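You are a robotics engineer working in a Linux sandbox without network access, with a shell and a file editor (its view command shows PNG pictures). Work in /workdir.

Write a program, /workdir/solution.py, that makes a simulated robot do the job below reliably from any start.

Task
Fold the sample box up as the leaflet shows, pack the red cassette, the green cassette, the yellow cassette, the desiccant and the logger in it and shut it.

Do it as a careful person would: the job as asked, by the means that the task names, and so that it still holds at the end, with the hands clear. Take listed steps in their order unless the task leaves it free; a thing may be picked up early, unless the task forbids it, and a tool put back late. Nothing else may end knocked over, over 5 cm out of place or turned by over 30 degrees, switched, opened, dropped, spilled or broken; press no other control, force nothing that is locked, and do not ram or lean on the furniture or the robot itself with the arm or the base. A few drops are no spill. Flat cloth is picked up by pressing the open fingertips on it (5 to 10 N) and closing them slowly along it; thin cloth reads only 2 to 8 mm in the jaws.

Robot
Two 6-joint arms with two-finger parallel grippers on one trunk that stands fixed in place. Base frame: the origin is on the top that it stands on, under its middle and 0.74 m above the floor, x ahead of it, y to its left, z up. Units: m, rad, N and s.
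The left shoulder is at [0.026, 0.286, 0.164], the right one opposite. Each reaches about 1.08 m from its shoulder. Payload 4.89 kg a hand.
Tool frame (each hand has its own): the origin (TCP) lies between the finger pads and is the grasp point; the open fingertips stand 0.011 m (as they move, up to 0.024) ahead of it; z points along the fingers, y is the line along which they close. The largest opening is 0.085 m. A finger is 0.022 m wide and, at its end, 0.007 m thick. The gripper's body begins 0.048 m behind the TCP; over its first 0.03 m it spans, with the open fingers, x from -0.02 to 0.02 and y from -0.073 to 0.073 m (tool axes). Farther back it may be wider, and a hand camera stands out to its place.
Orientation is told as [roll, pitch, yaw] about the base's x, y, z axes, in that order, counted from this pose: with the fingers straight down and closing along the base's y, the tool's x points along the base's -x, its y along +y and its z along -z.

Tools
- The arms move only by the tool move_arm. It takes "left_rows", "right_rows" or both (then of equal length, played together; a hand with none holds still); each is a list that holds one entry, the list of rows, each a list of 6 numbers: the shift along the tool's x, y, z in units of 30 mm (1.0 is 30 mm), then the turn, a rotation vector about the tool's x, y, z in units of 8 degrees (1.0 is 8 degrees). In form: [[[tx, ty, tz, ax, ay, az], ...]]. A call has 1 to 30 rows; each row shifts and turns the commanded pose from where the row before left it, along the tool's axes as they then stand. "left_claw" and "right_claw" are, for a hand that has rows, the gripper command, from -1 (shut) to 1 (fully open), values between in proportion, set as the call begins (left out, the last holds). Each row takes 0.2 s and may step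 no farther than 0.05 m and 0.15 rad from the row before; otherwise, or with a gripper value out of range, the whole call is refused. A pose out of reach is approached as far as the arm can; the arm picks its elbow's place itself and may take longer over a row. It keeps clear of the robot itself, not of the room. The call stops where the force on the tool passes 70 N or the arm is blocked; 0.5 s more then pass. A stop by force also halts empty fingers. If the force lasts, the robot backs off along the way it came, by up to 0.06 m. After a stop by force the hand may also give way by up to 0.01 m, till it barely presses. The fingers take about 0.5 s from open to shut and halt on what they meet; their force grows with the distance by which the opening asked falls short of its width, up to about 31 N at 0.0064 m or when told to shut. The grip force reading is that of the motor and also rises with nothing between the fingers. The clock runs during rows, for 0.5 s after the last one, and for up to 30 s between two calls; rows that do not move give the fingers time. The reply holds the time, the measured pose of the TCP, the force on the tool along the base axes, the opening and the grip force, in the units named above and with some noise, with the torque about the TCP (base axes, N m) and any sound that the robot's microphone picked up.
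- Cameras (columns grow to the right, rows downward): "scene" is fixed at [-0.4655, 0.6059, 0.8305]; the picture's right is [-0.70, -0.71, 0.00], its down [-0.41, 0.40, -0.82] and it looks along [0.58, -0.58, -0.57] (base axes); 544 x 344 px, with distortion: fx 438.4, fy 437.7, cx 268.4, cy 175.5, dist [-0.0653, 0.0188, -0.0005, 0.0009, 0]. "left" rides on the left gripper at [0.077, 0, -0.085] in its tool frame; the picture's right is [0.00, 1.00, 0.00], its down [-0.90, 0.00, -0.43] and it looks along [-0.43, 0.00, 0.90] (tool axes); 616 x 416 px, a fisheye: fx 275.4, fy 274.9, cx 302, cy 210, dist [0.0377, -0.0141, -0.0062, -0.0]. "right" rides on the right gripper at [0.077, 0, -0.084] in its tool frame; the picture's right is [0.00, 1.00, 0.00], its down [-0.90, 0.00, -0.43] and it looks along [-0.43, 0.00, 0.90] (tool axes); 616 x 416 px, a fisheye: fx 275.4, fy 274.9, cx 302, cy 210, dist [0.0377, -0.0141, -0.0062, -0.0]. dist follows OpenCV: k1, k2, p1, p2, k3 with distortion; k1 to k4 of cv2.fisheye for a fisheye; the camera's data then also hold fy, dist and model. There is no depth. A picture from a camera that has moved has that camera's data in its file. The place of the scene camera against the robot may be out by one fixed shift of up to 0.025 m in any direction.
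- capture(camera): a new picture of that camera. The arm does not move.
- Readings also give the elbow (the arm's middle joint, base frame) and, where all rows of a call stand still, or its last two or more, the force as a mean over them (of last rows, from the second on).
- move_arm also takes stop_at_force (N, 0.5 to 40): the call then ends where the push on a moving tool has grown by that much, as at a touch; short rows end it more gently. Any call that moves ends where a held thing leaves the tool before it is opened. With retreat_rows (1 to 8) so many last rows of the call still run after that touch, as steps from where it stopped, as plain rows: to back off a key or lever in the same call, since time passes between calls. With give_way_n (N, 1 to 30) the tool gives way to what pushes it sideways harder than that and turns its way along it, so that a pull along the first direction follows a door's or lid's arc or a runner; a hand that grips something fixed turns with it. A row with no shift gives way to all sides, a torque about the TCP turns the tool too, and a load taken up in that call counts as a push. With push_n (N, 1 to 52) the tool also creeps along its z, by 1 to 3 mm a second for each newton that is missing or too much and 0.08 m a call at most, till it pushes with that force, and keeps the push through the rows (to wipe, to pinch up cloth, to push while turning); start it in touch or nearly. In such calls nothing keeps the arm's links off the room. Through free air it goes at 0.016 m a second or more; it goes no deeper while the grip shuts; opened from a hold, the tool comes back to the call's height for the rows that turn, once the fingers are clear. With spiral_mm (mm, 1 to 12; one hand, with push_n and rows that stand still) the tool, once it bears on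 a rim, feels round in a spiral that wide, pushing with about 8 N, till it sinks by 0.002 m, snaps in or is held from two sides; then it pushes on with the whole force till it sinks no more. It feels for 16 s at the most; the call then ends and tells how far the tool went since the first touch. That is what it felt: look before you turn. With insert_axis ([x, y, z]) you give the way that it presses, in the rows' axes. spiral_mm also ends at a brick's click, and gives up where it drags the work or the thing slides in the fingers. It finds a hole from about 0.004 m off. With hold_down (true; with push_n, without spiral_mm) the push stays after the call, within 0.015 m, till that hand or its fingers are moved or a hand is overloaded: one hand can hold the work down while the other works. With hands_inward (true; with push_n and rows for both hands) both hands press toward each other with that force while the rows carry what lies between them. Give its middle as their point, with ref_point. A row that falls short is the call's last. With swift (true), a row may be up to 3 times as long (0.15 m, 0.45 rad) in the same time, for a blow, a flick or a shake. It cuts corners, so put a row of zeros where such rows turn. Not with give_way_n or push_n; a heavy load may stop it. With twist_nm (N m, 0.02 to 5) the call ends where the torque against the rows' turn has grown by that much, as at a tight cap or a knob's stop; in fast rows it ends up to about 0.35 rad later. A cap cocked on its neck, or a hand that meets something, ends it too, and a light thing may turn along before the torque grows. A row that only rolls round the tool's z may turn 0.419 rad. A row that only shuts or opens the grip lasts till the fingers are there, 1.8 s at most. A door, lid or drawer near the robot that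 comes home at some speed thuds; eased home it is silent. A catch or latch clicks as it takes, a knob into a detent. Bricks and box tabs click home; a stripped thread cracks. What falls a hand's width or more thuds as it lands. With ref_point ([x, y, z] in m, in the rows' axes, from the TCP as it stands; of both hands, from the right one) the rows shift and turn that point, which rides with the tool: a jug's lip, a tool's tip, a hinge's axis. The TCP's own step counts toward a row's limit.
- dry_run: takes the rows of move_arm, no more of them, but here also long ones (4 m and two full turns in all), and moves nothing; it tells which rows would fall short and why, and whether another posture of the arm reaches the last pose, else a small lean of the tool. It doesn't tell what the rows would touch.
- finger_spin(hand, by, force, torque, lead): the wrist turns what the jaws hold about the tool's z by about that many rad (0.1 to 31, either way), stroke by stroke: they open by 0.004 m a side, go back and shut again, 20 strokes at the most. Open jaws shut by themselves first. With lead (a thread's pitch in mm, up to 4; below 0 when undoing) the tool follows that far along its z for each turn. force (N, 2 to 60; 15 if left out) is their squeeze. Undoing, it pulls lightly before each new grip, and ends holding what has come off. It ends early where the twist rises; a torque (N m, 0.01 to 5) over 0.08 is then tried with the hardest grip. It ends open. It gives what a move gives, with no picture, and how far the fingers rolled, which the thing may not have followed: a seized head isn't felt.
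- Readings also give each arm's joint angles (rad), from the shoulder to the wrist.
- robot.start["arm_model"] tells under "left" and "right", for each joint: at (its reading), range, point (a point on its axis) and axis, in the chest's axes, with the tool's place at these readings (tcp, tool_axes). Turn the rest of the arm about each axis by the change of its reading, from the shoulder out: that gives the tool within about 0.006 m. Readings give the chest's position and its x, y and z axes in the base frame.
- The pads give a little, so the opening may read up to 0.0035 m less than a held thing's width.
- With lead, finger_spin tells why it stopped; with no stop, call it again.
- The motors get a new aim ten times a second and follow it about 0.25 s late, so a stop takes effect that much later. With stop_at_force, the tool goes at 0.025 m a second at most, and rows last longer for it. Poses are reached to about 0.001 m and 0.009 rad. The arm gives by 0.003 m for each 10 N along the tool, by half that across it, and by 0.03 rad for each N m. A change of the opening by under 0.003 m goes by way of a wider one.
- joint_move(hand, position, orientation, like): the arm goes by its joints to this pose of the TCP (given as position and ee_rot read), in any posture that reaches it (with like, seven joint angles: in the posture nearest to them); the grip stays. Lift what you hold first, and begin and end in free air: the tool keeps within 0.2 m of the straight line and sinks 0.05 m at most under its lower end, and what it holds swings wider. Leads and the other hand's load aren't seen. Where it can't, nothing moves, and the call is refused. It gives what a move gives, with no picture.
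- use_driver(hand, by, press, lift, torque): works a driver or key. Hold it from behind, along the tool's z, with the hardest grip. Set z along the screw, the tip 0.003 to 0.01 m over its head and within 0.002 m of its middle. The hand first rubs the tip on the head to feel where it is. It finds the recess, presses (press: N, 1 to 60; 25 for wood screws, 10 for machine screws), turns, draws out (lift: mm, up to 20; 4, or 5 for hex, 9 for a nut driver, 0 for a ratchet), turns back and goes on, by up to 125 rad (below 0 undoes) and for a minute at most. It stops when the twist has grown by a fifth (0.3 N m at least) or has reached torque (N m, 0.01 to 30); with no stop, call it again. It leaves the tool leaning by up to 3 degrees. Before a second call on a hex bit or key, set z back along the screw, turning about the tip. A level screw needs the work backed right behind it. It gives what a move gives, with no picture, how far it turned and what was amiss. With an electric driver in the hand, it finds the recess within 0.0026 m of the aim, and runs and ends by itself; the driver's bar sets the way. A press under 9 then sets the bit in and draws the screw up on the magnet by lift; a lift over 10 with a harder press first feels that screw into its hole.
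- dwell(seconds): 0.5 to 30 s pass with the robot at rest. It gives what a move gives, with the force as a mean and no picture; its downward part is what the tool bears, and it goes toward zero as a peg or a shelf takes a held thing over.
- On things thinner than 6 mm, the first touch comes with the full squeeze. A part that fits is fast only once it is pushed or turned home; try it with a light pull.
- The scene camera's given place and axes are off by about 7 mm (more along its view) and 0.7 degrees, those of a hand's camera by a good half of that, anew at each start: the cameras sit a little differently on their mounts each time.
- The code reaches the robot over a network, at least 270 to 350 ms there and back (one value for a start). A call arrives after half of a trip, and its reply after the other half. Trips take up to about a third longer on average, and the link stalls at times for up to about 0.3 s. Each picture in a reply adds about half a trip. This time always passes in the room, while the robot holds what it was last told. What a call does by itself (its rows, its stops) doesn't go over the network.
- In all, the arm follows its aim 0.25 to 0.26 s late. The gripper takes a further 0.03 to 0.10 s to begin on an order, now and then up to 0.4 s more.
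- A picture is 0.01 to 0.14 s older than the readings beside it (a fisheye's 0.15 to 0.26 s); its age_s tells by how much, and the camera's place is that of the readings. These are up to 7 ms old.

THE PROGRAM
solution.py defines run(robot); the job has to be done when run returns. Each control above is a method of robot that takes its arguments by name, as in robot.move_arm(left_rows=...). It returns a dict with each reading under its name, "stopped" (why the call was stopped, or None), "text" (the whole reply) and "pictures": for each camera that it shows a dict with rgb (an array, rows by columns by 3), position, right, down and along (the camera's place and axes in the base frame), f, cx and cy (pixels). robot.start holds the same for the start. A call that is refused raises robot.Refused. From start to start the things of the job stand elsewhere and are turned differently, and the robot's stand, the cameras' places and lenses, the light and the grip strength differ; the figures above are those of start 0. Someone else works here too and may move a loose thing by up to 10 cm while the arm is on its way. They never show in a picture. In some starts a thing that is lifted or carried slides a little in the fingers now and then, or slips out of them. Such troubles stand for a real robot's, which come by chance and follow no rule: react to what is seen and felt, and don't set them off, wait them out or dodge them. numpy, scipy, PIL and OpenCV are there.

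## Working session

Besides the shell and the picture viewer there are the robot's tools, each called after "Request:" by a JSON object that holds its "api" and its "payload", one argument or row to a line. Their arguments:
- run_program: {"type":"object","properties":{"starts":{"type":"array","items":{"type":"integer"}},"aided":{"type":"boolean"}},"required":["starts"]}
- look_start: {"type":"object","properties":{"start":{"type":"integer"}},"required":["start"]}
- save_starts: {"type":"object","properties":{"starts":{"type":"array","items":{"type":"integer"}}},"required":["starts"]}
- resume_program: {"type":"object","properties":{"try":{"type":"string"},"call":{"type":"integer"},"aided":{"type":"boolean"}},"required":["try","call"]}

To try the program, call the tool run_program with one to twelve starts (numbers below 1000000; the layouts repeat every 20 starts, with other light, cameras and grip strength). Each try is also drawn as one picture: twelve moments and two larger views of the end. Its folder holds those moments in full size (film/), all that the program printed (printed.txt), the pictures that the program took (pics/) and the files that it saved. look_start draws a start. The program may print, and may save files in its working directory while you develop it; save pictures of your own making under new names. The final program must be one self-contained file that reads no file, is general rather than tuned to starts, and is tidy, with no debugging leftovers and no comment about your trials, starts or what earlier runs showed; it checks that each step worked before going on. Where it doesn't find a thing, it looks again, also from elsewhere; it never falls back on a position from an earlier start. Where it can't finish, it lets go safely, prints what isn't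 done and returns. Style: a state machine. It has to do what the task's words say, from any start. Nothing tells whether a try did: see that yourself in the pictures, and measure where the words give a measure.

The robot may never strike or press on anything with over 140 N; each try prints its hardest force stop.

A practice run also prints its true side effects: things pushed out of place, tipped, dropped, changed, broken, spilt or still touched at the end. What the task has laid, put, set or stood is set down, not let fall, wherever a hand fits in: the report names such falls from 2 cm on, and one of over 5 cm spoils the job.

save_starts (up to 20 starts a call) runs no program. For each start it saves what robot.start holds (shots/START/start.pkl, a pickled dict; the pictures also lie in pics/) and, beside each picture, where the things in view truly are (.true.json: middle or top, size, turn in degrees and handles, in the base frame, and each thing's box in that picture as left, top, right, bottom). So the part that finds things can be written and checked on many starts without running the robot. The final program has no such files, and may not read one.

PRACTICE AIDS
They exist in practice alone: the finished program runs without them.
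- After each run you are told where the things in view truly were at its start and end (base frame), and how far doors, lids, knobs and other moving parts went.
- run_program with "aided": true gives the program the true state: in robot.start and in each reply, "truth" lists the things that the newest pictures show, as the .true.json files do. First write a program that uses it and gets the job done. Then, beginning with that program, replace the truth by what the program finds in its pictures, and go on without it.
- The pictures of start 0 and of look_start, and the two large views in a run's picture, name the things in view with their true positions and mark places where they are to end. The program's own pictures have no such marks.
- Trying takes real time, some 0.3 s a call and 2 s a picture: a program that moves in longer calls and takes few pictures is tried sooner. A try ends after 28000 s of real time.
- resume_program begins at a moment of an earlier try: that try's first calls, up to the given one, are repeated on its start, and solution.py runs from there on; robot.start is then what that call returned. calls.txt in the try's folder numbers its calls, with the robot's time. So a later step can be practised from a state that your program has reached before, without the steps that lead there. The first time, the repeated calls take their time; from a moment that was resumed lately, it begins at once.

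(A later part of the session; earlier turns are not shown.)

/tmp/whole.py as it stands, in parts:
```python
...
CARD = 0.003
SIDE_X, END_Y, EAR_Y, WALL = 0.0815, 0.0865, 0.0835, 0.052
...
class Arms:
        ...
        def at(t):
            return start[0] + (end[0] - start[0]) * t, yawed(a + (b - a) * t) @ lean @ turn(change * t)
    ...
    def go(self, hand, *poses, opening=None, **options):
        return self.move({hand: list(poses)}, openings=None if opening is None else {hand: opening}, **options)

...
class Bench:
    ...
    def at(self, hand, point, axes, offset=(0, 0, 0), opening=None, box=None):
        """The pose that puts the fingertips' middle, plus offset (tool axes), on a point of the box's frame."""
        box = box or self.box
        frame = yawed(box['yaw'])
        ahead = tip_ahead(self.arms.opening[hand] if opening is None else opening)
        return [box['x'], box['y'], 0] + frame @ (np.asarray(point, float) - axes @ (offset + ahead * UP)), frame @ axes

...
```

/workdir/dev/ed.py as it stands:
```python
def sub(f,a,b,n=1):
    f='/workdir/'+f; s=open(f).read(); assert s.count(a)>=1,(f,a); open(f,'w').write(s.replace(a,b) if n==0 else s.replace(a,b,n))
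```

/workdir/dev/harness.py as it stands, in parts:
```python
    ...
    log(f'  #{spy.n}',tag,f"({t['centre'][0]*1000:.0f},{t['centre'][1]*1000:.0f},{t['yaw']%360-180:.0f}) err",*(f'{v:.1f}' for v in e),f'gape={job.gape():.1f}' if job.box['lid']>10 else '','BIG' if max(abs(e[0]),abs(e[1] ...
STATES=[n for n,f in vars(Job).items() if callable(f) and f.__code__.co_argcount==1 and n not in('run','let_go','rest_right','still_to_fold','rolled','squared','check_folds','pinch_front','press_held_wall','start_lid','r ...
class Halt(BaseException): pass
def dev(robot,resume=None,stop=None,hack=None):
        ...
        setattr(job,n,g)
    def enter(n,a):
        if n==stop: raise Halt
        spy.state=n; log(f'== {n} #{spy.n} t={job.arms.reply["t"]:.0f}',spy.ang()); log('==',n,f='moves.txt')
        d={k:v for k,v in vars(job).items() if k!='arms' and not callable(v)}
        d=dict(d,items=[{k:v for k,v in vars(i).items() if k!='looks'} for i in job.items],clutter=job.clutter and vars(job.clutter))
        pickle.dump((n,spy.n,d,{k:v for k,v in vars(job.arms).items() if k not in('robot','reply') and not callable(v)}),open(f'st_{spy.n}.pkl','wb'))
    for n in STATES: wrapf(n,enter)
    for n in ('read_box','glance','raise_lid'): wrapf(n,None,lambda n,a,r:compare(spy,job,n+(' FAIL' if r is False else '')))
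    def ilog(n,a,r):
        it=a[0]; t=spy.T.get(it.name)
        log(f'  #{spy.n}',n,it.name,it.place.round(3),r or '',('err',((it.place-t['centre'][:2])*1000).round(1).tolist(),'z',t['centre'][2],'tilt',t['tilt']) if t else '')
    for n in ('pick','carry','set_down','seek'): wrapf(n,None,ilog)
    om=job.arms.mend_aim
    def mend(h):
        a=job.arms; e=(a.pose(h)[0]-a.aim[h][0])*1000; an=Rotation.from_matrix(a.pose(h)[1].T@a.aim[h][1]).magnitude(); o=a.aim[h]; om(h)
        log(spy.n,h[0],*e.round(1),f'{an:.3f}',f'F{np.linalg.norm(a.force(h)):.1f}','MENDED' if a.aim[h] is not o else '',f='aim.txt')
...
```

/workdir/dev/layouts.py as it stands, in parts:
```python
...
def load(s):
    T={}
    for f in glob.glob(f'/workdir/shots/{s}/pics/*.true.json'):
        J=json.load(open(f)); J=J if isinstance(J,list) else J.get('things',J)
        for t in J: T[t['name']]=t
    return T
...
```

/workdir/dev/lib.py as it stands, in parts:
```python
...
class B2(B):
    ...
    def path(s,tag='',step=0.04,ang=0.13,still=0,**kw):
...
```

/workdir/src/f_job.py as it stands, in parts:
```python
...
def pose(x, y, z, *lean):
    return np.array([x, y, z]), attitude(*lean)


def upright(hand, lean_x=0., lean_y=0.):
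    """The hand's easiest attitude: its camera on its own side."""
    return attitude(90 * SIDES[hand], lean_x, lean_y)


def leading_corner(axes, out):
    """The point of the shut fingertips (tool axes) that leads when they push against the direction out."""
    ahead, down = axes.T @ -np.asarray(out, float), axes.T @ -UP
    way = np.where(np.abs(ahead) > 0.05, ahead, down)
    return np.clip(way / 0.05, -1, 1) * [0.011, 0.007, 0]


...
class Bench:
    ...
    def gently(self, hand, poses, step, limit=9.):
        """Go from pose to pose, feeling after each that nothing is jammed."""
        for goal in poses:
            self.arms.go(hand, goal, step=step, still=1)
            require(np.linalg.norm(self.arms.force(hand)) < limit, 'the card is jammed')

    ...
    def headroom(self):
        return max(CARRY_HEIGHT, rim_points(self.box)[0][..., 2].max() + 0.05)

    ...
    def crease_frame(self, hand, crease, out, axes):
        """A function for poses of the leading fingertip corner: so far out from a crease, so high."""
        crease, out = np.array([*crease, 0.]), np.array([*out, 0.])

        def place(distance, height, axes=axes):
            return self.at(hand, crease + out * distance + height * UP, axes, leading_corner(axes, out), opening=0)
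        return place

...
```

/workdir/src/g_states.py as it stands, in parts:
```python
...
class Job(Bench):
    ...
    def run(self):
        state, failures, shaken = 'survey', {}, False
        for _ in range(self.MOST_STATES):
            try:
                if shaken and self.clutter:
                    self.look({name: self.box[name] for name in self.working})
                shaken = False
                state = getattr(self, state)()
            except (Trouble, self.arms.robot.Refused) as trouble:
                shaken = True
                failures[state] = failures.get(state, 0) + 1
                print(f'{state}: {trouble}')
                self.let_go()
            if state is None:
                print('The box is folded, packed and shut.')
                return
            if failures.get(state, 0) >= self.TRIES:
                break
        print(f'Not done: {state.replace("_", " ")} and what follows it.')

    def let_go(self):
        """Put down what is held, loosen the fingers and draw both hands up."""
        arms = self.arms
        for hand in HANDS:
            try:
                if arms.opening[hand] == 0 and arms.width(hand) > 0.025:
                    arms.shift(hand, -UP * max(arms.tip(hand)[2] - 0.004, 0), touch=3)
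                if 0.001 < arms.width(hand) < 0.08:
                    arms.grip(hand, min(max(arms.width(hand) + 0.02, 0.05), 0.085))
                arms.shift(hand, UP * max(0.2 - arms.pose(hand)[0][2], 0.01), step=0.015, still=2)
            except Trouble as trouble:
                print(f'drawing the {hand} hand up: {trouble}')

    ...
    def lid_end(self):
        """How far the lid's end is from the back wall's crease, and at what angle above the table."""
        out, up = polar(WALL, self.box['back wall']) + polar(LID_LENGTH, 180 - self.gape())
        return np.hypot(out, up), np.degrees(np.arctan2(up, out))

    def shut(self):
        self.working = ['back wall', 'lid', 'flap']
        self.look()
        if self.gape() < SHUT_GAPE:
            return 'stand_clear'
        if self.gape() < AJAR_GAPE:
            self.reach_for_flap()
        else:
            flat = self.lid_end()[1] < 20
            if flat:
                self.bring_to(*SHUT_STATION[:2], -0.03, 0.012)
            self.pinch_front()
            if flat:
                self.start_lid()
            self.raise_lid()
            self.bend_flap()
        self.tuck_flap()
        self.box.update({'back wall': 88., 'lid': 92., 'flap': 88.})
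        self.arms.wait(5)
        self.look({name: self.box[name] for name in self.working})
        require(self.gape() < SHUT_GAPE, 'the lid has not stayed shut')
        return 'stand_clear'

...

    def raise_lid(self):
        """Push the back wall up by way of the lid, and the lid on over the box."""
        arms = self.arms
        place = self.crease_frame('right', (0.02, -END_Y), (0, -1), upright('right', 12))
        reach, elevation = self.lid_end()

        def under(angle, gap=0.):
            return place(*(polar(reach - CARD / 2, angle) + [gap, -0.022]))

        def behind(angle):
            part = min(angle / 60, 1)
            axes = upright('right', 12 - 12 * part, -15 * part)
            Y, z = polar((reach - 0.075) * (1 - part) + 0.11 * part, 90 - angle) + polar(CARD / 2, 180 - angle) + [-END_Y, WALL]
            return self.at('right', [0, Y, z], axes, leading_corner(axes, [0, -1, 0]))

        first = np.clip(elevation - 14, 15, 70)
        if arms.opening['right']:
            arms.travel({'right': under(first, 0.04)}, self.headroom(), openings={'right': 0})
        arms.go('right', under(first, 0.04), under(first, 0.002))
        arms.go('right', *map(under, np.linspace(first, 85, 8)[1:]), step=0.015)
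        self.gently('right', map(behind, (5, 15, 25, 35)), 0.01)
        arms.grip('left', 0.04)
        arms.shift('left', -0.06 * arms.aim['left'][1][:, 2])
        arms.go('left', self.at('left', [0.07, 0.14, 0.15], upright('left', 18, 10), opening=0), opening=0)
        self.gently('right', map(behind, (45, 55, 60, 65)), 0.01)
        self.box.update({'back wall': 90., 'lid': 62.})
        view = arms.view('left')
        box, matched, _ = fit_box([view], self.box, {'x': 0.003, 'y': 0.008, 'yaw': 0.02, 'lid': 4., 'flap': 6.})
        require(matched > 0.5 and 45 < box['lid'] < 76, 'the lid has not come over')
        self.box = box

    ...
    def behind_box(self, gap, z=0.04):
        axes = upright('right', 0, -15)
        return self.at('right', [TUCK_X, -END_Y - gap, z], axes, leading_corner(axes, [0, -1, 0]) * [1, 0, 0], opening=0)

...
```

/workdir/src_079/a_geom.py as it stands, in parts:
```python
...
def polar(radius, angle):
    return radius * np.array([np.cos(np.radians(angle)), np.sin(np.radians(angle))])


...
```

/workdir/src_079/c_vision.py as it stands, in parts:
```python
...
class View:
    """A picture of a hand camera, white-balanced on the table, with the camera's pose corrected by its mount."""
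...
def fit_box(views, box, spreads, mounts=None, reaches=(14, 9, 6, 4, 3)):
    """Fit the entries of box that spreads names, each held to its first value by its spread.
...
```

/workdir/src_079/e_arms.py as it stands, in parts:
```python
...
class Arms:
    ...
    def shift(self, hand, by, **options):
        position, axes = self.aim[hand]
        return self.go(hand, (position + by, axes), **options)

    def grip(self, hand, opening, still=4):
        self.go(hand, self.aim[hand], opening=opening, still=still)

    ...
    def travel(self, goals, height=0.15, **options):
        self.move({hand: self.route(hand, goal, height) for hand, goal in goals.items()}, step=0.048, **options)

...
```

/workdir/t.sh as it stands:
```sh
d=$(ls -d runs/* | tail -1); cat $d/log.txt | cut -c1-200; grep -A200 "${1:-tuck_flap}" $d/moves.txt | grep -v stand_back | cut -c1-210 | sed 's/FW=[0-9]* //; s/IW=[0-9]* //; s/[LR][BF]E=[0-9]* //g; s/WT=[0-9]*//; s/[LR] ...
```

```bash
cd /workdir && sh t.sh 'let_go' | cut -c1-150
```

```text
== shut #0 t=1076 BW=3 FL=58 FW=89 IW=88 LBE=87 LS=90 LW=92 LID=-1 WT=92
  #5 read_box (176,101,0) err -1.1 0.8 0.2   WT=84/92
  #9 glance (175,103,0) err -0.2 0.5 0.0   WT=84/92
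  #33 raise_lid (176,106,0) err -0.3 0.7 0.1 gape=27.7  WT=84/90
  #59 read_box (176,122,1) err -0.6 -0.1 -0.2 gape=85.7  WT=84/90 FL=70/58
!! TROUBLE shut #59 the lid has not stayed shut
  #66 read_box (176,122,1) err -0.6 -0.1 -0.3 gape=85.8  WT=84/90 FL=75/58
== shut #66 t=1211 BW=50 FL=58 FW=89 LBE=88 LS=90 LW=92 LID=44 RW=92 WT=90
  #71 read_box (176,122,1) err -0.6 -0.0 -0.4 gape=85.7  WT=84/90 FL=75/58
  #76 glance (175,106,0) err -0.4 -2.0 -0.2 gape=85.7 BIG WT=84/90 FL=75/58
  #91 raise_lid (178,136,-1) err -1.4 -17.1 0.2 gape=31.4 BIG BW=90/84 FL=75/58
  #116 read_box (176,121,-2) err -0.8 1.2 -0.4 gape=10.6 
!! TROUBLE shut #116 the lid has not stayed shut
  #123 read_box (176,121,-2) err -0.9 1.2 -0.4 gape=10.6 
== shut #123 t=1320 BW=86 FL=92 FW=89 LBE=89 LS=90 LW=90 LID=83 RS=90 WT=89
  #128 read_box (176,121,-2) err -0.9 1.2 -0.4 gape=10.6 
  #149 read_box (175,125,-1) err -0.5 0.6 -0.6 gape=1.0 
END #149 BW=88 FL=87 FW=89 IW=90 LS=90 LW=90 LID=93 RS=90 WT=89 cpu 4
#60 let_go l 93.6 82.6 188.7 F 0 0 0 o85.3  | B(176,122,1) BW=50 FL=58 LID=44 
#61 let_go r 89.5 -218.2 201.8 F 1 1 -1 o85.0  | B(176,122,1) BW=50 FL=58 LID=44 
== shut
#72 shut.pinch_front l 76.4 82.5 87.4 F 1 0 0 o40.4  | B(176,122,1) FL=58 LID=44 
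#73 pinch_front.feel_to l 46.5 84.8 32.1 F -1 0 0 o40.4  | B(176,122,1) BW=50 FL=58 LID=44 
#74 shut.pinch_front l 43.9 83.5 30.6 F 0 0 0 o9.5  | B(176,124,0) BW=50 FL=58 LID=44 
#75 pinch_front.slide l 45.3 83.5 30.4 F 0 0 0 o9.5  | B(175,106,0) BW=48 FL=58 LID=44 
#77 shut.raise_lid r 11.6 -209.2 171.3 F 0 0 0 o0.1  | B(175,106,0) FL=58 LID=44 
#78 shut.raise_lid r 11.7 -173.1 171.0 F -1 0 0 o0.1  | B(175,106,0) FL=58 LID=44 
#79 shut.raise_lid r 13.3 -118.2 182.6 F 0 0 1 o0.1  | B(175,106,0) FL=58 LID=44 
#80 raise_lid.gently r -6.5 -90.8 179.9 F 0 0 1 o0.1  | B(175,106,0) FL=58 LID=48 
#81 raise_lid.gently r -6.8 -69.8 174.2 F -1 0 0 o0.1  | B(175,106,0) FL=58 LID=52 
#82 raise_lid.gently r -7.0 -50.6 164.0 F 0 0 0 o0.1  | B(175,106,0) FL=58 LID=55 
#83 raise_lid.gently r -6.6 -35.3 152.1 F -1 -3 7 o0.1  | B(175,107,0) BW=70 FL=58 LID=58 
#84 shut.raise_lid l 45.9 82.8 32.0 F 0 0 0 o41.1  | B(175,107,0) BW=71 FL=58 LID=57 
#85 shut.raise_lid l 77.7 82.1 84.5 F 0 0 1 o41.1  | B(175,107,0) BW=71 FL=58 LID=57 
#86 shut.raise_lid l 70.4 137.7 150.7 F 0 0 0 o0.0  | B(175,107,0) BW=71 FL=58 LID=57 
#87 raise_lid.gently r -6.4 -45.3 134.1 F 0 -1 1 o0.1  | B(176,131,-1) BW=72 FL=58 LID=57 
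#88 raise_lid.gently r -3.5 -38.1 115.8 F 1 -1 3 o0.1  | B(177,134,-1) BW=79 FL=58 LID=57 
#89 raise_lid.gently r -1.8 -35.8 107.2 F 0 0 1 o0.1  | B(178,136,-1) BW=81 FL=58 LID=59 RW=91
#90 raise_lid.gently r -1.6 -31.7 97.6 F 0 0 0 o0.1  | B(178,136,-1) BW=84 FL=58 LID=62 RW=91
#92 shut.bend_flap l 24.2 79.6 127.0 F 0 1 0 o0.0  | B(177,134,-1) BW=83 FL=62 LID=64 
#93 bend_flap.gently l 24.5 78.7 117.5 F 0 1 1 o0.0  | B(176,125,-2) BW=84 FL=72 LID=66 
#94 shut.bend_flap r 0.6 -34.8 113.0 F 1 0 0 o0.1  | B(176,125,-2) BW=84 FL=72 LID=66 
#95 shut.bend_flap r 29.2 -128.6 37.2 F 1 -1 0 o0.1  | B(176,125,-2) BW=84 FL=71 LID=66 
#96 tuck_flap.gently r 29.2 -105.0 38.4 F 0 -1 0 o0.1  | B(176,125,-2) BW=84 FL=71 LID=66 
#97 tuck_flap.gently l 23.8 78.2 114.3 F 0 1 1 o0.0  | B(176,123,-3) BW=84 FL=77 LID=66 
#98 tuck_flap.gently l 23.3 77.6 106.5 F 0 2 1 o0.0  | B(176,123,-3) BW=84 FL=86 LID=68 
#99 tuck_flap.gently l 23.7 78.2 93.5 F 1 2 2 o0.0  | B(176,122,-2) BW=85 FL=93 LID=71 
#100 tuck_flap.gently l 24.4 80.9 82.8 F 0 2 1 o0.0  | B(176,122,-2) BW=85 FL=94 LID=74 
#101 tuck_flap.gently l 24.3 82.8 71.6 F 0 2 0 o0.0  | B(176,121,-2) BW=86 FL=96 LID=78 
#102 tuck_flap.gently l 24.0 84.9 63.8 F 0 2 1 o0.0  | B(176,121,-2) BW=86 FL=94 LID=80 
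#103 tuck_flap.gently l 24.3 86.2 58.5 F 0 2 0 o0.0  | B(176,121,-2) BW=86 FL=92 LID=82 
#104 tuck_flap.gently l 24.5 86.4 53.9 F 1 0 0 o0.0  | B(176,121,-2) BW=87 FL=92 LID=83 
#105 shut.tuck_flap l 23.3 98.2 54.8 F 0 0 0 o0.0  | B(176,121,-2) BW=87 FL=92 LID=83 
#106 shut.tuck_flap l 23.8 109.9 64.6 F -1 0 1 o0.0  | B(176,121,-2) BW=86 FL=92 LID=83 
#107 shut.tuck_flap l 25.3 59.5 111.0 F 0 0 -1 o0.0  | B(176,121,-2) BW=86 FL=92 LID=83 
#108 tuck_flap.wait l 25.3 59.6 111.0 F 0 0 0 o0.0  | B(176,121,-2) BW=86 FL=92 LID=83 
#109 shut.tuck_flap r 29.8 -120.7 38.9 F 0 0 0 o0.1  | B(176,121,-2) BW=86 FL=92 LID=83 
#110 shut.tuck_flap l 25.3 61.2 140.7 F 1 0 0 o0.0  | B(176,121,-2) BW=86 FL=92 LID=83 
#111 shut.wait l 25.4 61.1 140.7 F -1 1 0 o0.0  | B(176,121,-2) BW=86 FL=92 LID=83 
#117 let_go l 89.6 91.9 190.4 F 1 0 0 o85.0  | B(176,121,-2) BW=86 FL=92 LID=83 
#118 let_go r 99.8 -198.0 199.7 F 0 1 -1 o84.7  | B(176,121,-2) BW=86 FL=92 LID=83 
== shut
#129 shut.reach_for_flap r 22.2 -120.8 106.9 F 0 1 0 o0.1  | B(176,121,-2) BW=86 FL=92 LID=83 
#130 reach_for_flap.feel_to r 22.8 -120.1 37.7 F 0 0 0 o0.1  | B(176,121,-2) BW=86 FL=92 LID=83 
#131 shut.reach_for_flap l 24.6 105.8 107.8 F 0 -1 0 o0.0  | B(176,121,-2) BW=86 FL=92 LID=83 
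#132 reach_for_flap.feel_to l 24.9 106.8 62.3 F 0 1 -1 o0.0  | B(176,121,-2) BW=86 FL=92 LID=83 
#133 tuck_flap.gently r 24.1 -100.9 37.9 F 0 -1 0 o0.1  | B(176,125,-2) BW=86 FL=92 LID=83 
#134 tuck_flap.gently l 25.4 79.9 63.8 F 0 5 1 o0.0  | B(176,124,-2) BW=86 FL=108 LID=82 
#135 tuck_flap.gently l 25.0 81.4 58.3 F 0 4 1 o0.0  | B(176,123,-2) BW=87 FL=108 LID=84 
#136 tuck_flap.gently l 25.2 82.4 54.4 F 1 4 1 o0.0  | B(175,123,-2) BW=87 FL=107 LID=85 
#137 shut.tuck_flap l 27.1 92.1 54.6 F 0 -1 0 o0.0  | B(175,125,-1) BW=87 FL=91 LID=85 
#138 shut.tuck_flap l 27.2 103.7 64.5 F 0 1 0 o0.0  | B(175,125,-1) BW=87 FL=91 LID=85 
#139 shut.tuck_flap l 26.5 55.7 110.2 F 0 0 0 o0.0  | B(175,125,-1) BW=87 FL=91 LID=85 
#140 shut.tuck_flap l 26.4 56.6 55.1 F -2 0 1 o0.0  | B(175,125,-1) BW=88 FL=87 LID=93 
#141 tuck_flap.wait l 26.4 56.6 55.1 F 0 0 0 o0.0  | B(175,125,-1) BW=88 FL=87 LID=93 
#142 shut.tuck_flap r 22.7 -120.9 38.1 F 0 0 0 o0.1  | B(175,125,-1) BW=88 FL=87 LID=93 
#143 shut.tuck_flap l 26.3 57.6 85.1 F -1 0 0 o0.0  | B(175,125,-1) BW=88 FL=87 LID=93 
#144 shut.wait l 26.1 57.6 84.9 F 0 0 0 o0.0  | B(175,125,-1) BW=88 FL=87 LID=93 
```

```bash
cd /workdir && python - <<'E'
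import sys; sys.path.insert(0,'dev')
from ed import sub
f='src/g_states.py'
sub(f,"""polar((reach - 0.075) * (1 - part) + 0.11 * part, 90 - angle)""","""polar((0.14 - 0.03 * part) * lever, 90 - angle)""")
sub(f,"""        reach, elevation = self.lid_end()
""","""        reach, elevation = self.lid_end()
        lever = np.clip(1 - self.box['lid'] / 100, 0.55, 1)      # a creased lid is pushed lower down, or its wings land on the ears
""")
sub(f,"""        self.box.update({'back wall': 90., 'lid': 62.})
        view = arms.view('left')
        box, matched, _ = fit_box([view], self.box, {""","""        self.box.update({'back wall': 90., 'lid': 62., 'flap': 57.})
        view = arms.view('left')
        box = min(({**self.box, 'y': self.box['y'] + slid} for slid in np.arange(0, 0.041, 0.005)), key=view.mismatch)
        box, matched, _ = fit_box([view], box, {""")
E
cat > dev/g3.py <<'E'
import sys,glob,json,pickle,time
exec(''.join(open(f).read() for f in sorted(glob.glob('/workdir/src/[a-g]_*.py'))))
for f in sorted(glob.glob('/workdir/runs/0[678]*/caps/*.pkl')):
    c=pickle.load(open(f,'rb'))
    if c['state']!='shut' or c['hand']!='left' or c['box']['lid']!=62 or 'mounts' not in c: continue
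    view=View(c['hand'],c['pic'],c['mounts'][c['hand']]); b={**c['box'],'flap':57.}; T=c['T']
    out=[]
    for start in (c['box'],min(({**b,'y':b['y']+s} for s in np.arange(0,0.041,0.005)),key=view.mismatch)):
        box,m,_=fit_box([view],start,{'x':0.003,'y':0.008,'yaw':0.02,'lid':4.,'flap':6.})
        out.append(f"y0 {1000*(start['y']-b['y']):.0f} ey {1000*(box['y']-T['sample box']['centre'][1]):.1f} lid {box['lid']:.0f} m {m:.2f}")
    print(f[14:],*out,f"true slid {1000*(T['sample box']['centre'][1]-b['y']):.0f} lid {T['lid']['now']:.0f}",sep=' | ')
E
python dev/g3.py
cat > solution.py <<'E'
import sys; sys.path.insert(0,'/workdir/dev')
def run(robot):
    import harness
    def hack(job):
        n=[0]; tuck=job.tuck_flap; on=job.on_flap
        def t():
            n[0]+=1
            if n[0]==1: job.on_flap=lambda g,f,along=0.018,inward=0.: on(g,f,along,-inward*1.0)
            try: tuck()
            finally: job.on_flap=on
        job.tuck_flap=t
    harness.dev(robot,resume='/workdir/dev/st81.pkl',stop='stand_clear',hack=hack)
E
```

```text
067_start40/caps/574.pkl | y0 0 ey 0.2 lid 62 m 0.92 | y0 5 ey 0.2 lid 62 m 0.92 | true slid 4 lid 60
067_start42/caps/499.pkl | y0 0 ey -71.9 lid 63 m 0.42 | y0 40 ey -1.5 lid 62 m 0.65 | true slid 54 lid 41
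067_start42/caps/505.pkl | y0 0 ey -91.6 lid 62 m 0.18 | y0 10 ey -91.5 lid 62 m 0.18 | true slid 95 lid 20
067_start42/caps/576.pkl | y0 0 ey -56.3 lid 61 m 0.42 | y0 40 ey -0.2 lid 62 m 0.64 | true slid 53 lid 41
067_start43/caps/555.pkl | y0 0 ey 0.3 lid 64 m 0.96 | y0 0 ey 0.3 lid 64 m 0.96 | true slid 1 lid 63
067_start49/caps/561.pkl | y0 0 ey -1.4 lid 63 m 0.92 | y0 5 ey -1.4 lid 63 m 0.91 | true slid 7 lid 62
067_start53/caps/560.pkl | y0 0 ey 0.5 lid 64 m 0.96 | y0 5 ey 0.5 lid 64 m 0.96 | true slid 4 lid 63
067_start56/caps/536.pkl | y0 0 ey -71.6 lid 64 m 0.48 | y0 40 ey -0.0 lid 62 m 0.62 | true slid 55 lid 40
067_start56/caps/542.pkl | y0 0 ey -120.4 lid 62 m 0.12 | y0 20 ey -84.8 lid 62 m 0.19 | true slid 105 lid 19
067_start59/caps/586.pkl | y0 0 ey -2.3 lid 63 m 0.95 | y0 0 ey -2.3 lid 63 m 0.94 | true slid 3 lid 62
071_start26/caps/443.pkl | y0 0 ey -1.3 lid 64 m 0.92 | y0 0 ey -1.3 lid 64 m 0.92 | true slid 2 lid 62
071_start30/caps/511.pkl | y0 0 ey -1.9 lid 63 m 0.95 | y0 5 ey -1.9 lid 64 m 0.93 | true slid 6 lid 62
071_start34/caps/480.pkl | y0 0 ey -1.6 lid 64 m 0.92 | y0 0 ey -1.6 lid 64 m 0.91 | true slid 3 lid 63
071_start35/caps/536.pkl | y0 0 ey 0.1 lid 64 m 0.98 | y0 0 ey 0.1 lid 64 m 0.98 | true slid 2 lid 63
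071_start37/caps/500.pkl | y0 0 ey -0.7 lid 64 m 0.91 | y0 5 ey -0.7 lid 64 m 0.91 | true slid 4 lid 62
071_start38/caps/478.pkl | y0 0 ey -0.1 lid 64 m 0.97 | y0 0 ey -0.1 lid 64 m 0.97 | true slid 1 lid 63
071_start42/caps/489.pkl | y0 0 ey -0.3 lid 65 m 0.88 | y0 0 ey -0.4 lid 65 m 0.88 | true slid 2 lid 64
071_start47/caps/505.pkl | y0 0 ey 0.1 lid 64 m 0.89 | y0 0 ey 0.2 lid 64 m 0.90 | true slid 2 lid 63
071_start48/caps/478.pkl | y0 0 ey 0.4 lid 64 m 0.93 | y0 0 ey 0.4 lid 64 m 0.93 | true slid 1 lid 63
071_start52/caps/437.pkl | y0 0 ey -1.8 lid 64 m 0.93 | y0 0 ey -1.8 lid 64 m 0.92 | true slid 3 lid 62
080_start81/caps/33.pkl | y0 0 ey 0.1 lid 63 m 0.93 | y0 0 ey 0.1 lid 63 m 0.95 | true slid 3 lid 62
081_start81/caps/33.pkl | y0 0 ey 0.5 lid 62 m 0.93 | y0 5 ey 0.5 lid 62 m 0.95 | true slid 3 lid 61
082_start81/caps/33.pkl | y0 0 ey 0.6 lid 63 m 0.92 | y0 0 ey 0.6 lid 63 m 0.93 | true slid 2 lid 62
082_start81/caps/43.pkl | y0 0 ey -0.6 lid 88 m 0.75 | y0 0 ey -0.6 lid 88 m 0.75 | true slid 1 lid 34
082_start81/caps/68.pkl | y0 0 ey 0.8 lid 64 m 0.98 | y0 0 ey 0.8 lid 64 m 0.99 | true slid 0 lid 64
083_start81/caps/124.pkl | y0 0 ey 1.2 lid 88 m 0.97 | y0 0 ey 1.2 lid 88 m 0.97 | true slid 0 lid 34
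083_start81/caps/33.pkl | y0 0 ey 1.0 lid 63 m 0.94 | y0 0 ey 1.0 lid 63 m 0.95 | true slid 2 lid 61
084_start81/caps/33.pkl | y0 0 ey 0.7 lid 62 m 0.94 | y0 0 ey 0.8 lid 62 m 0.94 | true slid 2 lid 61
084_start81/caps/91.pkl | y0 0 ey -17.1 lid 59 m 0.62 | y0 30 ey 0.2 lid 55 m 0.95 | true slid 32 lid 62
```

Request:
{"api": "resume_program", "payload": {
  "try": "079_start81",
  "call": 448,
  "aided": true
}}

```text
start 81: the program ran to its end; ended at 1407 s after 161 calls; force stops 0; side effects: sample box lid is still touched; picture: runs/085_start81/film.png
truly, at the start (base frame, m): sample box middle [0.104, -0.228, 0.002], turned -178.0 degrees; red cassette middle [0.287, 0.042, 0.016], turned 123.0 degrees; green cassette middle [0.532, 0.114, 0.016], turned -6.0 degrees; yellow cassette middle [0.54, 0.029, 0.016], turned 153.0 degrees; desiccant middle [0.445, 0.213, 0.015], turned -14.0 degrees; logger middle [0.331, 0.227, 0.01], turned -66.0 degrees; weighing dish middle [0.529, 0.225, 0.012], turned -95.0 degrees; spare beaker middle [0.468, -0.055, 0.048], turned -93.0 degrees; leaflet middle [0.391, -0.446, 0.133], turned -92.0 degrees; salt pot middle [0.409, 0.065, 0.03], turned -79.0 degrees; sample box left side middle [0.211, -0.224, 0.002], turned to 0.0 degrees (shut 90.0, open 0.0); sample box left back ear middle [0.215, -0.335, 0.002], turned to 0.0 degrees (shut 90.0, open 0.0); sample box left front ear middle [0.206, -0.112, 0.002], turned to -0.0 degrees (shut 90.0, open 0.0); sample box left lid wing middle [0.209, -0.446, 0.002], turned to 0.0 degrees (shut 90.0, open 0.0)
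truly, at the end (base frame, m): sample box middle [0.167, 0.12, 0.002], turned -172.0 degrees; red cassette middle [0.125, 0.078, 0.019], turned 25.0 degrees; sample box inside top [0.167, 0.118, 0.003], turned -172.0 degrees; green cassette middle [0.174, 0.069, 0.019], turned 134.0 degrees; yellow cassette middle [0.218, 0.09, 0.019], turned 11.0 degrees; desiccant middle [0.122, 0.143, 0.018], turned -158.0 degrees; logger middle [0.186, 0.147, 0.013], turned -174.0 degrees; sample box lid flap middle [0.172, 0.082, 0.206], turned to 45.4 degrees (shut 90.0, open 0.0); sample box lid middle [0.178, 0.036, 0.121], turned to 50.9 degrees (shut 90.0, open 0.0); sample box right lid wing middle [0.097, 0.045, 0.118], turned to 84.8 degrees (shut 90.0, open 0.0); sample box left lid wing middle [0.251, 0.065, 0.118], turned to 92.3 degrees (shut 90.0, open 0.0); sample box wall top middle [0.156, 0.203, 0.052], turned to 86.9 degrees (shut 90.0, open 0.0); sample box back wall middle [0.18, 0.021, 0.023], turned to 59.0 degrees (shut 90.0, open 0.0); sample box right back ear middle [0.125, 0.03, 0.027], turned to 89.2 degrees (shut 90.0, open 0.0); sample box left side middle [0.248, 0.131, 0.027], turned to 89.5 degrees (shut 90.0, open 0.0); sample box left back ear middle [0.231, 0.044, 0.027], turned to 88.2 degrees (shut 90.0, open 0.0)
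truly, parts that move: sample box left side turns from 90 (shut) to 0 (open) degrees: 0 at the start, 0 to 89.9 on the way, 89.5 at the end; sample box left back ear turns from 90 (shut) to 0 (open) degrees: 0 at the start, 0 to 90 on the way, 88.2 at the end; sample box left front ear turns from 90 (shut) to 0 (open) degrees: -0 at the start, -0 to -0 on the way, -0 at the end; sample box left lid wing turns from 90 (shut) to 0 (open) degrees: 0 at the start, 0 to 92.3 on the way, 92.3 at the end; sample box wall top turns from 90 (shut) to 0 (open) degrees: 91.7 at the start, 86.9 to 91.8 on the way, 86.9 at the end; sample box front wall turns from 90 (shut) to 0 (open) degrees: 89.4 at the start, 89.4 to 90.5 on the way, 89.4 at the end; sample box inner wall turns from 90 (shut) to 0 (open) degrees: 87.5 at the start, 87.5 to 92.6 on the way, 92.3 at the end; sample box lid turns from 90 (shut) to 0 (open) degrees: -0.9 at the start, -1.1 to 78.9 on the way, 50.9 at the end
shut: the lid has not stayed shut
shut: the card is jammed
shut: the card is jammed
shut: the card is jammed
shut: the card is jammed
Not done: shut and what follows it.
```

```bash
cd /workdir && sh t.sh 'let_go' | cut -c1-150
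```

```text
== shut #0 t=1076 BW=3 FL=58 FW=89 IW=88 LBE=87 LS=90 LW=92 LID=-1 WT=92
  #5 read_box (176,101,0) err -1.1 0.8 0.2   WT=84/92
  #9 glance (175,104,0) err -0.4 0.1 -0.2   WT=84/92
  #33 raise_lid (176,109,0) err -0.8 0.2 -0.1 gape=28.4  WT=84/90
  #59 read_box (176,124,0) err -0.7 -0.2 0.4 gape=85.1  WT=84/90 FL=80/58
!! TROUBLE shut #59 the lid has not stayed shut
  #66 read_box (176,124,0) err -0.7 0.0 0.3 gape=85.0  WT=84/90
== shut #66 t=1211 BW=50 FL=58 FW=89 LBE=88 LS=90 LW=92 LID=45 RW=92 WT=90
  #71 read_box (176,124,0) err -0.5 -0.2 0.3 gape=84.9  WT=84/90
  #76 glance (175,106,0) err 0.0 -1.7 -0.2 gape=84.9  WT=84/90
!! TROUBLE shut #83 the card is jammed
  #91 read_box (166,120,7) err -0.9 0.9 -0.1 gape=85.5 
== shut #91 t=1261 BW=50 FL=45 FW=89 LBE=88 LS=90 LW=92 LID=45 RW=90 WT=89
  #96 read_box (166,120,7) err -1.0 0.6 -0.2 gape=85.6 
  #101 glance (177,106,0) err -0.7 -2.2 -0.3 gape=85.6 BIG
!! TROUBLE shut #108 the card is jammed
  #116 read_box (164,123,8) err -0.5 0.3 0.6 gape=85.5 
== shut #116 t=1313 BW=49 FL=45 FW=89 LBE=88 LS=90 LW=92 LID=45 RW=87 WT=88
  #121 read_box (164,123,8) err -0.6 0.1 0.6 gape=85.5 
  #126 glance (176,104,0) err -0.2 -1.2 0.1 gape=85.5 
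!! TROUBLE shut #133 the card is jammed
  #141 read_box (166,119,7) err -1.1 0.3 0.3 gape=85.4 
== shut #141 t=1364 FL=45 FW=89 IW=92 LBE=88 LS=90 LW=92 LID=45 RW=85 WT=88
  #146 read_box (166,119,7) err -1.0 0.5 0.2 gape=85.5 
  #151 glance (178,104,0) err -0.3 -1.4 -0.3 gape=85.5 
!! TROUBLE shut #158 the card is jammed
END #161 BW=59 FL=45 LBE=88 LS=90 LW=92 LID=51 RBE=89 RW=85 WT=87 cpu 4
#60 let_go l 92.9 84.3 189.8 F 0 0 0 o85.0  | B(176,124,0) BW=50 FL=58 LID=45 
#61 let_go r 93.8 -216.1 201.8 F 0 2 0 o85.2  | B(176,124,0) BW=50 FL=58 LID=45 
== shut
#72 shut.pinch_front l 76.0 84.0 88.8 F 0 0 0 o40.4  | B(176,124,0) FL=58 LID=45 
#73 pinch_front.feel_to l 45.5 85.4 33.6 F 0 0 0 o40.4  | B(176,124,0) BW=50 FL=58 LID=45 
#74 shut.pinch_front l 44.6 83.4 31.7 F -1 0 0 o9.7  | B(176,126,0) BW=50 FL=58 LID=44 
#75 pinch_front.slide l 45.2 83.7 31.8 F 0 0 0 o9.7  | B(175,106,0) BW=49 FL=58 LID=44 
#77 shut.raise_lid r 11.1 -208.4 171.0 F 0 -1 0 o0.0  | B(175,106,0) FL=58 LID=44 
#78 shut.raise_lid r 11.6 -172.4 171.0 F -1 0 0 o0.0  | B(175,106,0) FL=58 LID=44 
#79 shut.raise_lid r 12.5 -117.2 181.4 F -1 0 1 o0.0  | B(175,106,0) FL=58 LID=45 
#80 raise_lid.gently r -6.3 -94.8 130.6 F 1 0 -1 o0.0  | B(175,106,0) BW=58 FL=58 LID=51 
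#81 raise_lid.gently r -7.0 -82.1 125.6 F 0 0 0 o0.0  | B(175,106,0) BW=63 FL=58 LID=53 
#82 raise_lid.gently r -8.0 -71.1 118.4 F 1 0 0 o0.0  | B(175,106,0) BW=67 FL=58 LID=57 
#83 raise_lid.gently r -7.8 -63.6 112.3 F -1 -5 11 o0.0  | B(175,107,0) BW=71 FL=58 LID=58 
#84 let_go l 46.5 83.2 34.8 F -1 -1 1 o49.9  | B(175,107,0) BW=72 FL=58 LID=57 
#85 let_go l 64.5 62.0 181.7 F 1 0 0 o49.9  | B(166,120,7) BW=69 FL=37 LID=54 RW=90
#86 let_go r -8.0 -76.1 174.8 F 0 0 0 o0.0  | B(166,120,7) BW=59 FL=45 LID=51 
== shut
#97 shut.pinch_front l 75.6 86.1 88.6 F 0 -1 1 o40.8  | B(166,120,7) FL=45 LID=45 
#98 pinch_front.feel_to l 45.7 83.7 32.4 F 0 2 0 o40.8  | B(166,120,7) BW=50 FL=45 LID=45 
#99 shut.pinch_front l 44.7 82.8 30.8 F -1 0 -1 o9.7  | B(166,121,7) BW=49 FL=45 LID=45 
#100 pinch_front.slide l 44.1 82.9 30.9 F 0 0 4 o9.7  | B(177,106,0) BW=48 FL=46 LID=44 
#102 shut.raise_lid r 9.9 -207.5 168.3 F 1 0 0 o0.0  | B(177,105,0) FL=46 LID=44 
#103 shut.raise_lid r 11.3 -167.8 167.1 F 0 0 0 o0.0  | B(177,105,0) FL=46 LID=44 
#104 shut.raise_lid r 11.2 -114.9 179.5 F -1 1 0 o0.0  | B(177,105,0) FL=46 LID=45 
#105 raise_lid.gently r -9.0 -94.0 128.5 F 0 -1 0 o0.0  | B(177,106,0) BW=59 FL=46 LID=52 
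#106 raise_lid.gently r -9.0 -82.0 122.5 F 0 0 1 o0.0  | B(177,106,0) BW=64 FL=46 LID=54 
#107 raise_lid.gently r -9.0 -70.8 115.3 F 1 -1 0 o0.0  | B(177,106,0) BW=68 FL=46 LID=58 
#108 raise_lid.gently r -8.7 -63.4 111.8 F -2 -7 13 o0.0  | B(177,106,0) BW=71 FL=46 LID=57 
#109 let_go l 46.1 83.4 33.6 F 0 0 -1 o49.7  | B(177,106,0) BW=74 FL=46 LID=57 
#110 let_go l 65.8 57.3 181.8 F 1 0 0 o49.7  | B(165,123,8) BW=69 FL=39 LID=53 RW=87
#111 let_go r -6.8 -77.0 175.9 F 0 0 0 o0.0  | B(164,123,8) BW=59 FL=45 LID=51 
== shut
#122 shut.pinch_front l 75.7 85.1 84.4 F 0 0 -1 o39.9  | B(164,123,8) FL=45 LID=45 
#123 pinch_front.feel_to l 45.2 81.8 30.4 F 0 0 -1 o39.9  | B(164,123,8) BW=49 FL=45 LID=45 
#124 shut.pinch_front l 45.2 83.1 29.0 F 1 0 0 o9.6  | B(165,121,9) BW=49 FL=45 LID=45 
#125 pinch_front.slide l 44.0 83.8 29.2 F 0 0 0 o9.6  | B(177,104,0) BW=48 FL=46 LID=44 
#127 shut.raise_lid r 13.3 -210.8 169.0 F 0 0 -1 o0.1  | B(176,105,0) FL=46 LID=44 
#128 shut.raise_lid r 15.5 -173.2 169.1 F 0 0 0 o0.1  | B(176,105,0) FL=46 LID=44 
#129 shut.raise_lid r 13.4 -118.7 180.2 F 1 0 -1 o0.1  | B(176,105,0) FL=46 LID=44 
#130 raise_lid.gently r -6.3 -96.8 129.4 F 0 0 0 o0.1  | B(176,105,0) BW=58 FL=46 LID=51 
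#131 raise_lid.gently r -6.3 -84.4 123.4 F 0 -1 0 o0.1  | B(176,105,0) BW=63 FL=46 LID=53 
#132 raise_lid.gently r -6.2 -73.2 116.4 F 0 1 0 o0.1  | B(176,105,0) BW=67 FL=46 LID=57 
#133 raise_lid.gently r -5.8 -65.3 111.7 F -1 -5 11 o0.1  | B(176,106,0) BW=70 FL=46 LID=58 
#134 let_go l 47.1 82.5 31.8 F 0 0 0 o49.5  | B(176,106,0) BW=72 FL=46 LID=57 
#135 let_go l 64.9 60.7 181.4 F 1 1 0 o49.5  | B(166,119,7) BW=69 FL=39 LID=54 RW=85
#136 let_go r -6.2 -77.3 176.5 F 0 0 1 o0.1  | B(166,119,7) BW=59 FL=45 LID=51 
== shut
#147 shut.pinch_front l 74.2 84.3 86.3 F -1 0 0 o40.3  | B(166,119,7) FL=45 LID=45 
#148 pinch_front.feel_to l 43.1 83.7 32.1 F 0 0 0 o40.3  | B(166,119,7) BW=50 FL=45 LID=45 
#149 shut.pinch_front l 42.2 83.7 30.6 F 1 0 1 o9.6  | B(166,119,7) BW=49 FL=45 LID=45 
#150 pinch_front.slide l 42.8 83.4 30.6 F -2 1 9 o9.6  | B(178,104,0) BW=48 FL=45 LID=44 
#152 shut.raise_lid r 11.1 -208.3 166.8 F 0 0 -1 o0.1  | B(178,104,0) FL=45 LID=44 
#153 shut.raise_lid r 12.3 -169.6 168.2 F 0 1 0 o0.1  | B(178,104,0) FL=46 LID=44 
#154 shut.raise_lid r 12.6 -117.2 180.0 F 0 0 1 o0.1  | B(178,104,0) FL=46 LID=44 
#155 raise_lid.gently r -8.0 -95.0 128.0 F 0 0 0 o0.1  | B(178,104,0) BW=58 FL=46 LID=51 
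#156 raise_lid.gently r -7.5 -82.8 122.8 F 0 -1 0 o0.1  | B(178,104,0) BW=63 FL=46 LID=53 
#157 raise_lid.gently r -7.3 -72.5 116.5 F 0 0 0 o0.1  | B(178,104,0) BW=67 FL=46 LID=57 
#158 raise_lid.gently r -7.5 -63.3 111.6 F -2 -6 9 o0.1  | B(178,105,0) BW=71 FL=46 LID=57 
#159 let_go l 44.6 82.9 32.7 F 0 0 0 o49.9  | B(178,106,0) BW=73 FL=46 LID=57 
#160 let_go l 65.5 58.9 180.4 F 0 0 0 o49.9  | B(167,120,8) BW=69 FL=40 LID=54 RW=85
#161 let_go r -7.8 -76.7 175.4 F 0 -1 0 o0.1  | B(167,120,8) BW=59 FL=45 LID=51 
```

```bash
cd /workdir && python - <<'E'
import sys; sys.path.insert(0,'dev')
from ed import sub
f='src/g_states.py'; s=open(f).read()
a=s.index("    def raise_lid(self):"); b=s.index("        arms.grip('left', 0.04)\n        arms.shift('left', -0.06")
s=s[:a]+'''    def behind_lid(self, angle):
        part = min(angle / 60, 1)
        axes = upright('right', 12 - 12 * part, -15 * part)
        Y, z = polar(0.14 - 0.03 * part, 90 - angle) + polar(CARD / 2, 180 - angle) + [-END_Y, WALL]
        return self.at('right', [0, Y, z], axes, leading_corner(axes, [0, -1, 0]))

    def raise_back_wall(self):
        """Push the back wall up by way of the lid; once that is creased, by their hinge, or the wings land on the ears."""
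        arms = self.arms
        place = self.crease_frame('right', (0.02, -END_Y), (0, -1), upright('right', 12))
        reach, elevation = self.lid_end()
        first = np.clip(elevation - 14, 15, 70)

        def under(angle, gap=0.):
            return place(*(polar(reach - CARD / 2, angle) + [gap, -0.022]))

        if self.box['lid'] > 25 and self.box['back wall'] > 40:
            arms.travel({'right': self.behind_box(0.06, 0.046)}, self.headroom(), openings={'right': 0})
            self.gently('right', [self.behind_box(*point) for point in ((0.033, 0.046), (0.015, 0.055), (0.002, 0.061), (-0.006, 0.067))], 0.005)
            return
        if arms.opening['right']:
            arms.travel({'right': under(first, 0.04)}, self.headroom(), openings={'right': 0})
        arms.go('right', under(first, 0.04), under(first, 0.002))
        arms.go('right', *map(under, np.linspace(first, 85, 8)[1:]), step=0.015)
        self.gently('right', map(self.behind_lid, (5, 15, 25, 35)), 0.01)

    def lower_lid(self):
        """The left hand leaves the front wall, and the right one pushes the lid on over the box."""
        arms = self.arms
'''+s[b:]
s=s.replace("map(behind, (45, 55, 60, 65))","map(self.behind_lid, (45, 55, 60, 65))").replace("            self.raise_lid()\n","            self.raise_back_wall()\n            self.lower_lid()\n")
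open(f,'w').write(s)
sub(f,"""        print(f'Not done: {state.replace("_", " ")} and what follows it.')

    def let_go(self):""","""        self.let_go(0.32)
        print(f'Not done: {state.replace("_", " ")} and what follows it.')

    def let_go(self, height=0.2):""")
sub(f,"UP * max(0.2 - arms.pose(hand)[0][2], 0.01)","UP * max(height - arms.pose(hand)[0][2], 0.01)")
sub('dev/harness.py',"'start_lid','raise_lid',","'start_lid','raise_back_wall','lower_lid',")
sub('dev/harness.py',"'glance','raise_lid')","'glance','lower_lid')")
E
sed -n '/# ---- shutting/,$p' src/g_states.py | sed -n 60,110p
```

```text
        self.gently('right', map(on_flap, range(10, 89, 13)), 0.012)
        self.arms.go('right', *map(on_flap, range(78, 29, -8)), on_flap(26, 0.04), step=0.012, still=2)
        self.box.update({'back wall': 29., 'lid': 0.})

    def behind_lid(self, angle):
        part = min(angle / 60, 1)
        axes = upright('right', 12 - 12 * part, -15 * part)
        Y, z = polar(0.14 - 0.03 * part, 90 - angle) + polar(CARD / 2, 180 - angle) + [-END_Y, WALL]
        return self.at('right', [0, Y, z], axes, leading_corner(axes, [0, -1, 0]))

    def raise_back_wall(self):
        """Push the back wall up by way of the lid; once that is creased, by their hinge, or the wings land on the ears."""
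        arms = self.arms
        place = self.crease_frame('right', (0.02, -END_Y), (0, -1), upright('right', 12))
        reach, elevation = self.lid_end()
        first = np.clip(elevation - 14, 15, 70)

        def under(angle, gap=0.):
            return place(*(polar(reach - CARD / 2, angle) + [gap, -0.022]))

        if self.box['lid'] > 25 and self.box['back wall'] > 40:
            arms.travel({'right': self.behind_box(0.06, 0.046)}, self.headroom(), openings={'right': 0})
            self.gently('right', [self.behind_box(*point) for point in ((0.033, 0.046), (0.015, 0.055), (0.002, 0.061), (-0.006, 0.067))], 0.005)
            return
        if arms.opening['right']:
            arms.travel({'right': under(first, 0.04)}, self.headroom(), openings={'right': 0})
        arms.go('right', under(first, 0.04), under(first, 0.002))
        arms.go('right', *map(under, np.linspace(first, 85, 8)[1:]), step=0.015)
        self.gently('right', map(self.behind_lid, (5, 15, 25, 35)), 0.01)

    def lower_lid(self):
        """The left hand leaves the front wall, and the right one pushes the lid on over the box."""
        arms = self.arms
        arms.grip('left', 0.04)
        arms.shift('left', -0.06 * arms.aim['left'][1][:, 2])
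        arms.go('left', self.at('left', [0.07, 0.14, 0.15], upright('left', 18, 10), opening=0), opening=0)
        self.gently('right', map(self.behind_lid, (45, 55, 60, 65)), 0.01)
        self.box.update({'back wall': 90., 'lid': 62., 'flap': 57.})
        view = arms.view('left')
        box = min(({**self.box, 'y': self.box['y'] + slid} for slid in np.arange(0, 0.041, 0.005)), key=view.mismatch)
        box, matched, _ = fit_box([view], box, {'x': 0.003, 'y': 0.008, 'yaw': 0.02, 'lid': 4., 'flap': 6.})
        require(matched > 0.5 and 45 < box['lid'] < 76, 'the lid has not come over')
        self.box = box

    def on_flap(self, gape, flap, along=0.018, inward=0.):
        """The pose that has the left fingertip on the flap's outer face, so far along from its crease."""
        axes = upright('left', 18, 10)
        Y, z = [-END_Y - inward, WALL] + polar(LID_LENGTH, gape) + polar(along, gape - flap) + polar(CARD / 2, gape - flap + 90)
        return self.at('left', [TUCK_X, Y, z], axes, leading_corner(axes, [0, 1, 0]) * [1, 0, 0], opening=0)

    def behind_box(self, gap, z=0.04):
```

Request:
{"api": "resume_program", "payload": {
  "try": "079_start81",
  "call": 448,
  "aided": true
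}}

```text
start 81: the program ran to its end; ended at 1313 s after 115 calls; force stops 0; side effects: none; picture: runs/086_start81/film.png
truly, at the start (base frame, m): sample box middle [0.104, -0.228, 0.002], turned -178.0 degrees; red cassette middle [0.287, 0.042, 0.016], turned 123.0 degrees; green cassette middle [0.532, 0.114, 0.016], turned -6.0 degrees; yellow cassette middle [0.54, 0.029, 0.016], turned 153.0 degrees; desiccant middle [0.445, 0.213, 0.015], turned -14.0 degrees; logger middle [0.331, 0.227, 0.01], turned -66.0 degrees; weighing dish middle [0.529, 0.225, 0.012], turned -95.0 degrees; spare beaker middle [0.468, -0.055, 0.048], turned -93.0 degrees; leaflet middle [0.391, -0.446, 0.133], turned -92.0 degrees; salt pot middle [0.409, 0.065, 0.03], turned -79.0 degrees; sample box left side middle [0.211, -0.224, 0.002], turned to 0.0 degrees (shut 90.0, open 0.0); sample box left back ear middle [0.215, -0.335, 0.002], turned to 0.0 degrees (shut 90.0, open 0.0); sample box left front ear middle [0.206, -0.112, 0.002], turned to -0.0 degrees (shut 90.0, open 0.0); sample box left lid wing middle [0.209, -0.446, 0.002], turned to 0.0 degrees (shut 90.0, open 0.0)
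truly, at the end (base frame, m): sample box middle [0.174, 0.116, 0.002], turned -180.0 degrees; sample box wall top middle [0.173, 0.2, 0.052], turned to 88.9 degrees (shut 90.0, open 0.0); sample box lid flap middle [0.173, 0.192, 0.032], turned to 87.3 degrees (shut 90.0, open 0.0); sample box left lid wing middle [0.251, 0.113, 0.032], turned to 90.7 degrees (shut 90.0, open 0.0); sample box left side middle [0.256, 0.117, 0.027], turned to 89.6 degrees (shut 90.0, open 0.0); sample box front wall middle [0.173, 0.203, 0.027], turned to 89.4 degrees (shut 90.0, open 0.0); sample box inner wall middle [0.173, 0.196, 0.027], turned to 90.3 degrees (shut 90.0, open 0.0); sample box lid middle [0.174, 0.109, 0.052], turned to 92.3 degrees (shut 90.0, open 0.0); sample box back wall middle [0.175, 0.029, 0.027], turned to 87.4 degrees (shut 90.0, open 0.0); spare beaker middle [0.468, -0.055, 0.048], turned -93.0 degrees; sample box right side middle [0.092, 0.116, 0.027], turned to 89.3 degrees (shut 90.0, open 0.0); salt pot middle [0.409, 0.065, 0.03], turned -79.0 degrees; weighing dish middle [0.529, 0.225, 0.012], turned -95.0 degrees; leaflet middle [0.391, -0.446, 0.133], turned -92.0 degrees
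truly, parts that move: sample box left side turns from 90 (shut) to 0 (open) degrees: 0 at the start, 0 to 89.9 on the way, 89.6 at the end; sample box left back ear turns from 90 (shut) to 0 (open) degrees: 0 at the start, 0 to 90.8 on the way, 89.4 at the end; sample box left front ear turns from 90 (shut) to 0 (open) degrees: -0 at the start, -0 to -0 on the way, -0 at the end; sample box left lid wing turns from 90 (shut) to 0 (open) degrees: 0 at the start, 0 to 92.3 on the way, 90.7 at the end; sample box wall top turns from 90 (shut) to 0 (open) degrees: 91.7 at the start, 88.9 to 91.7 on the way, 88.9 at the end; sample box front wall turns from 90 (shut) to 0 (open) degrees: 89.4 at the start, 89.4 to 90.5 on the way, 89.4 at the end; sample box inner wall turns from 90 (shut) to 0 (open) degrees: 87.5 at the start, 87.5 to 90.4 on the way, 90.3 at the end; sample box lid turns from 90 (shut) to 0 (open) degrees: -0.9 at the start, -1 to 92.3 on the way, 92.3 at the end
shut: the lid has not stayed shut
```

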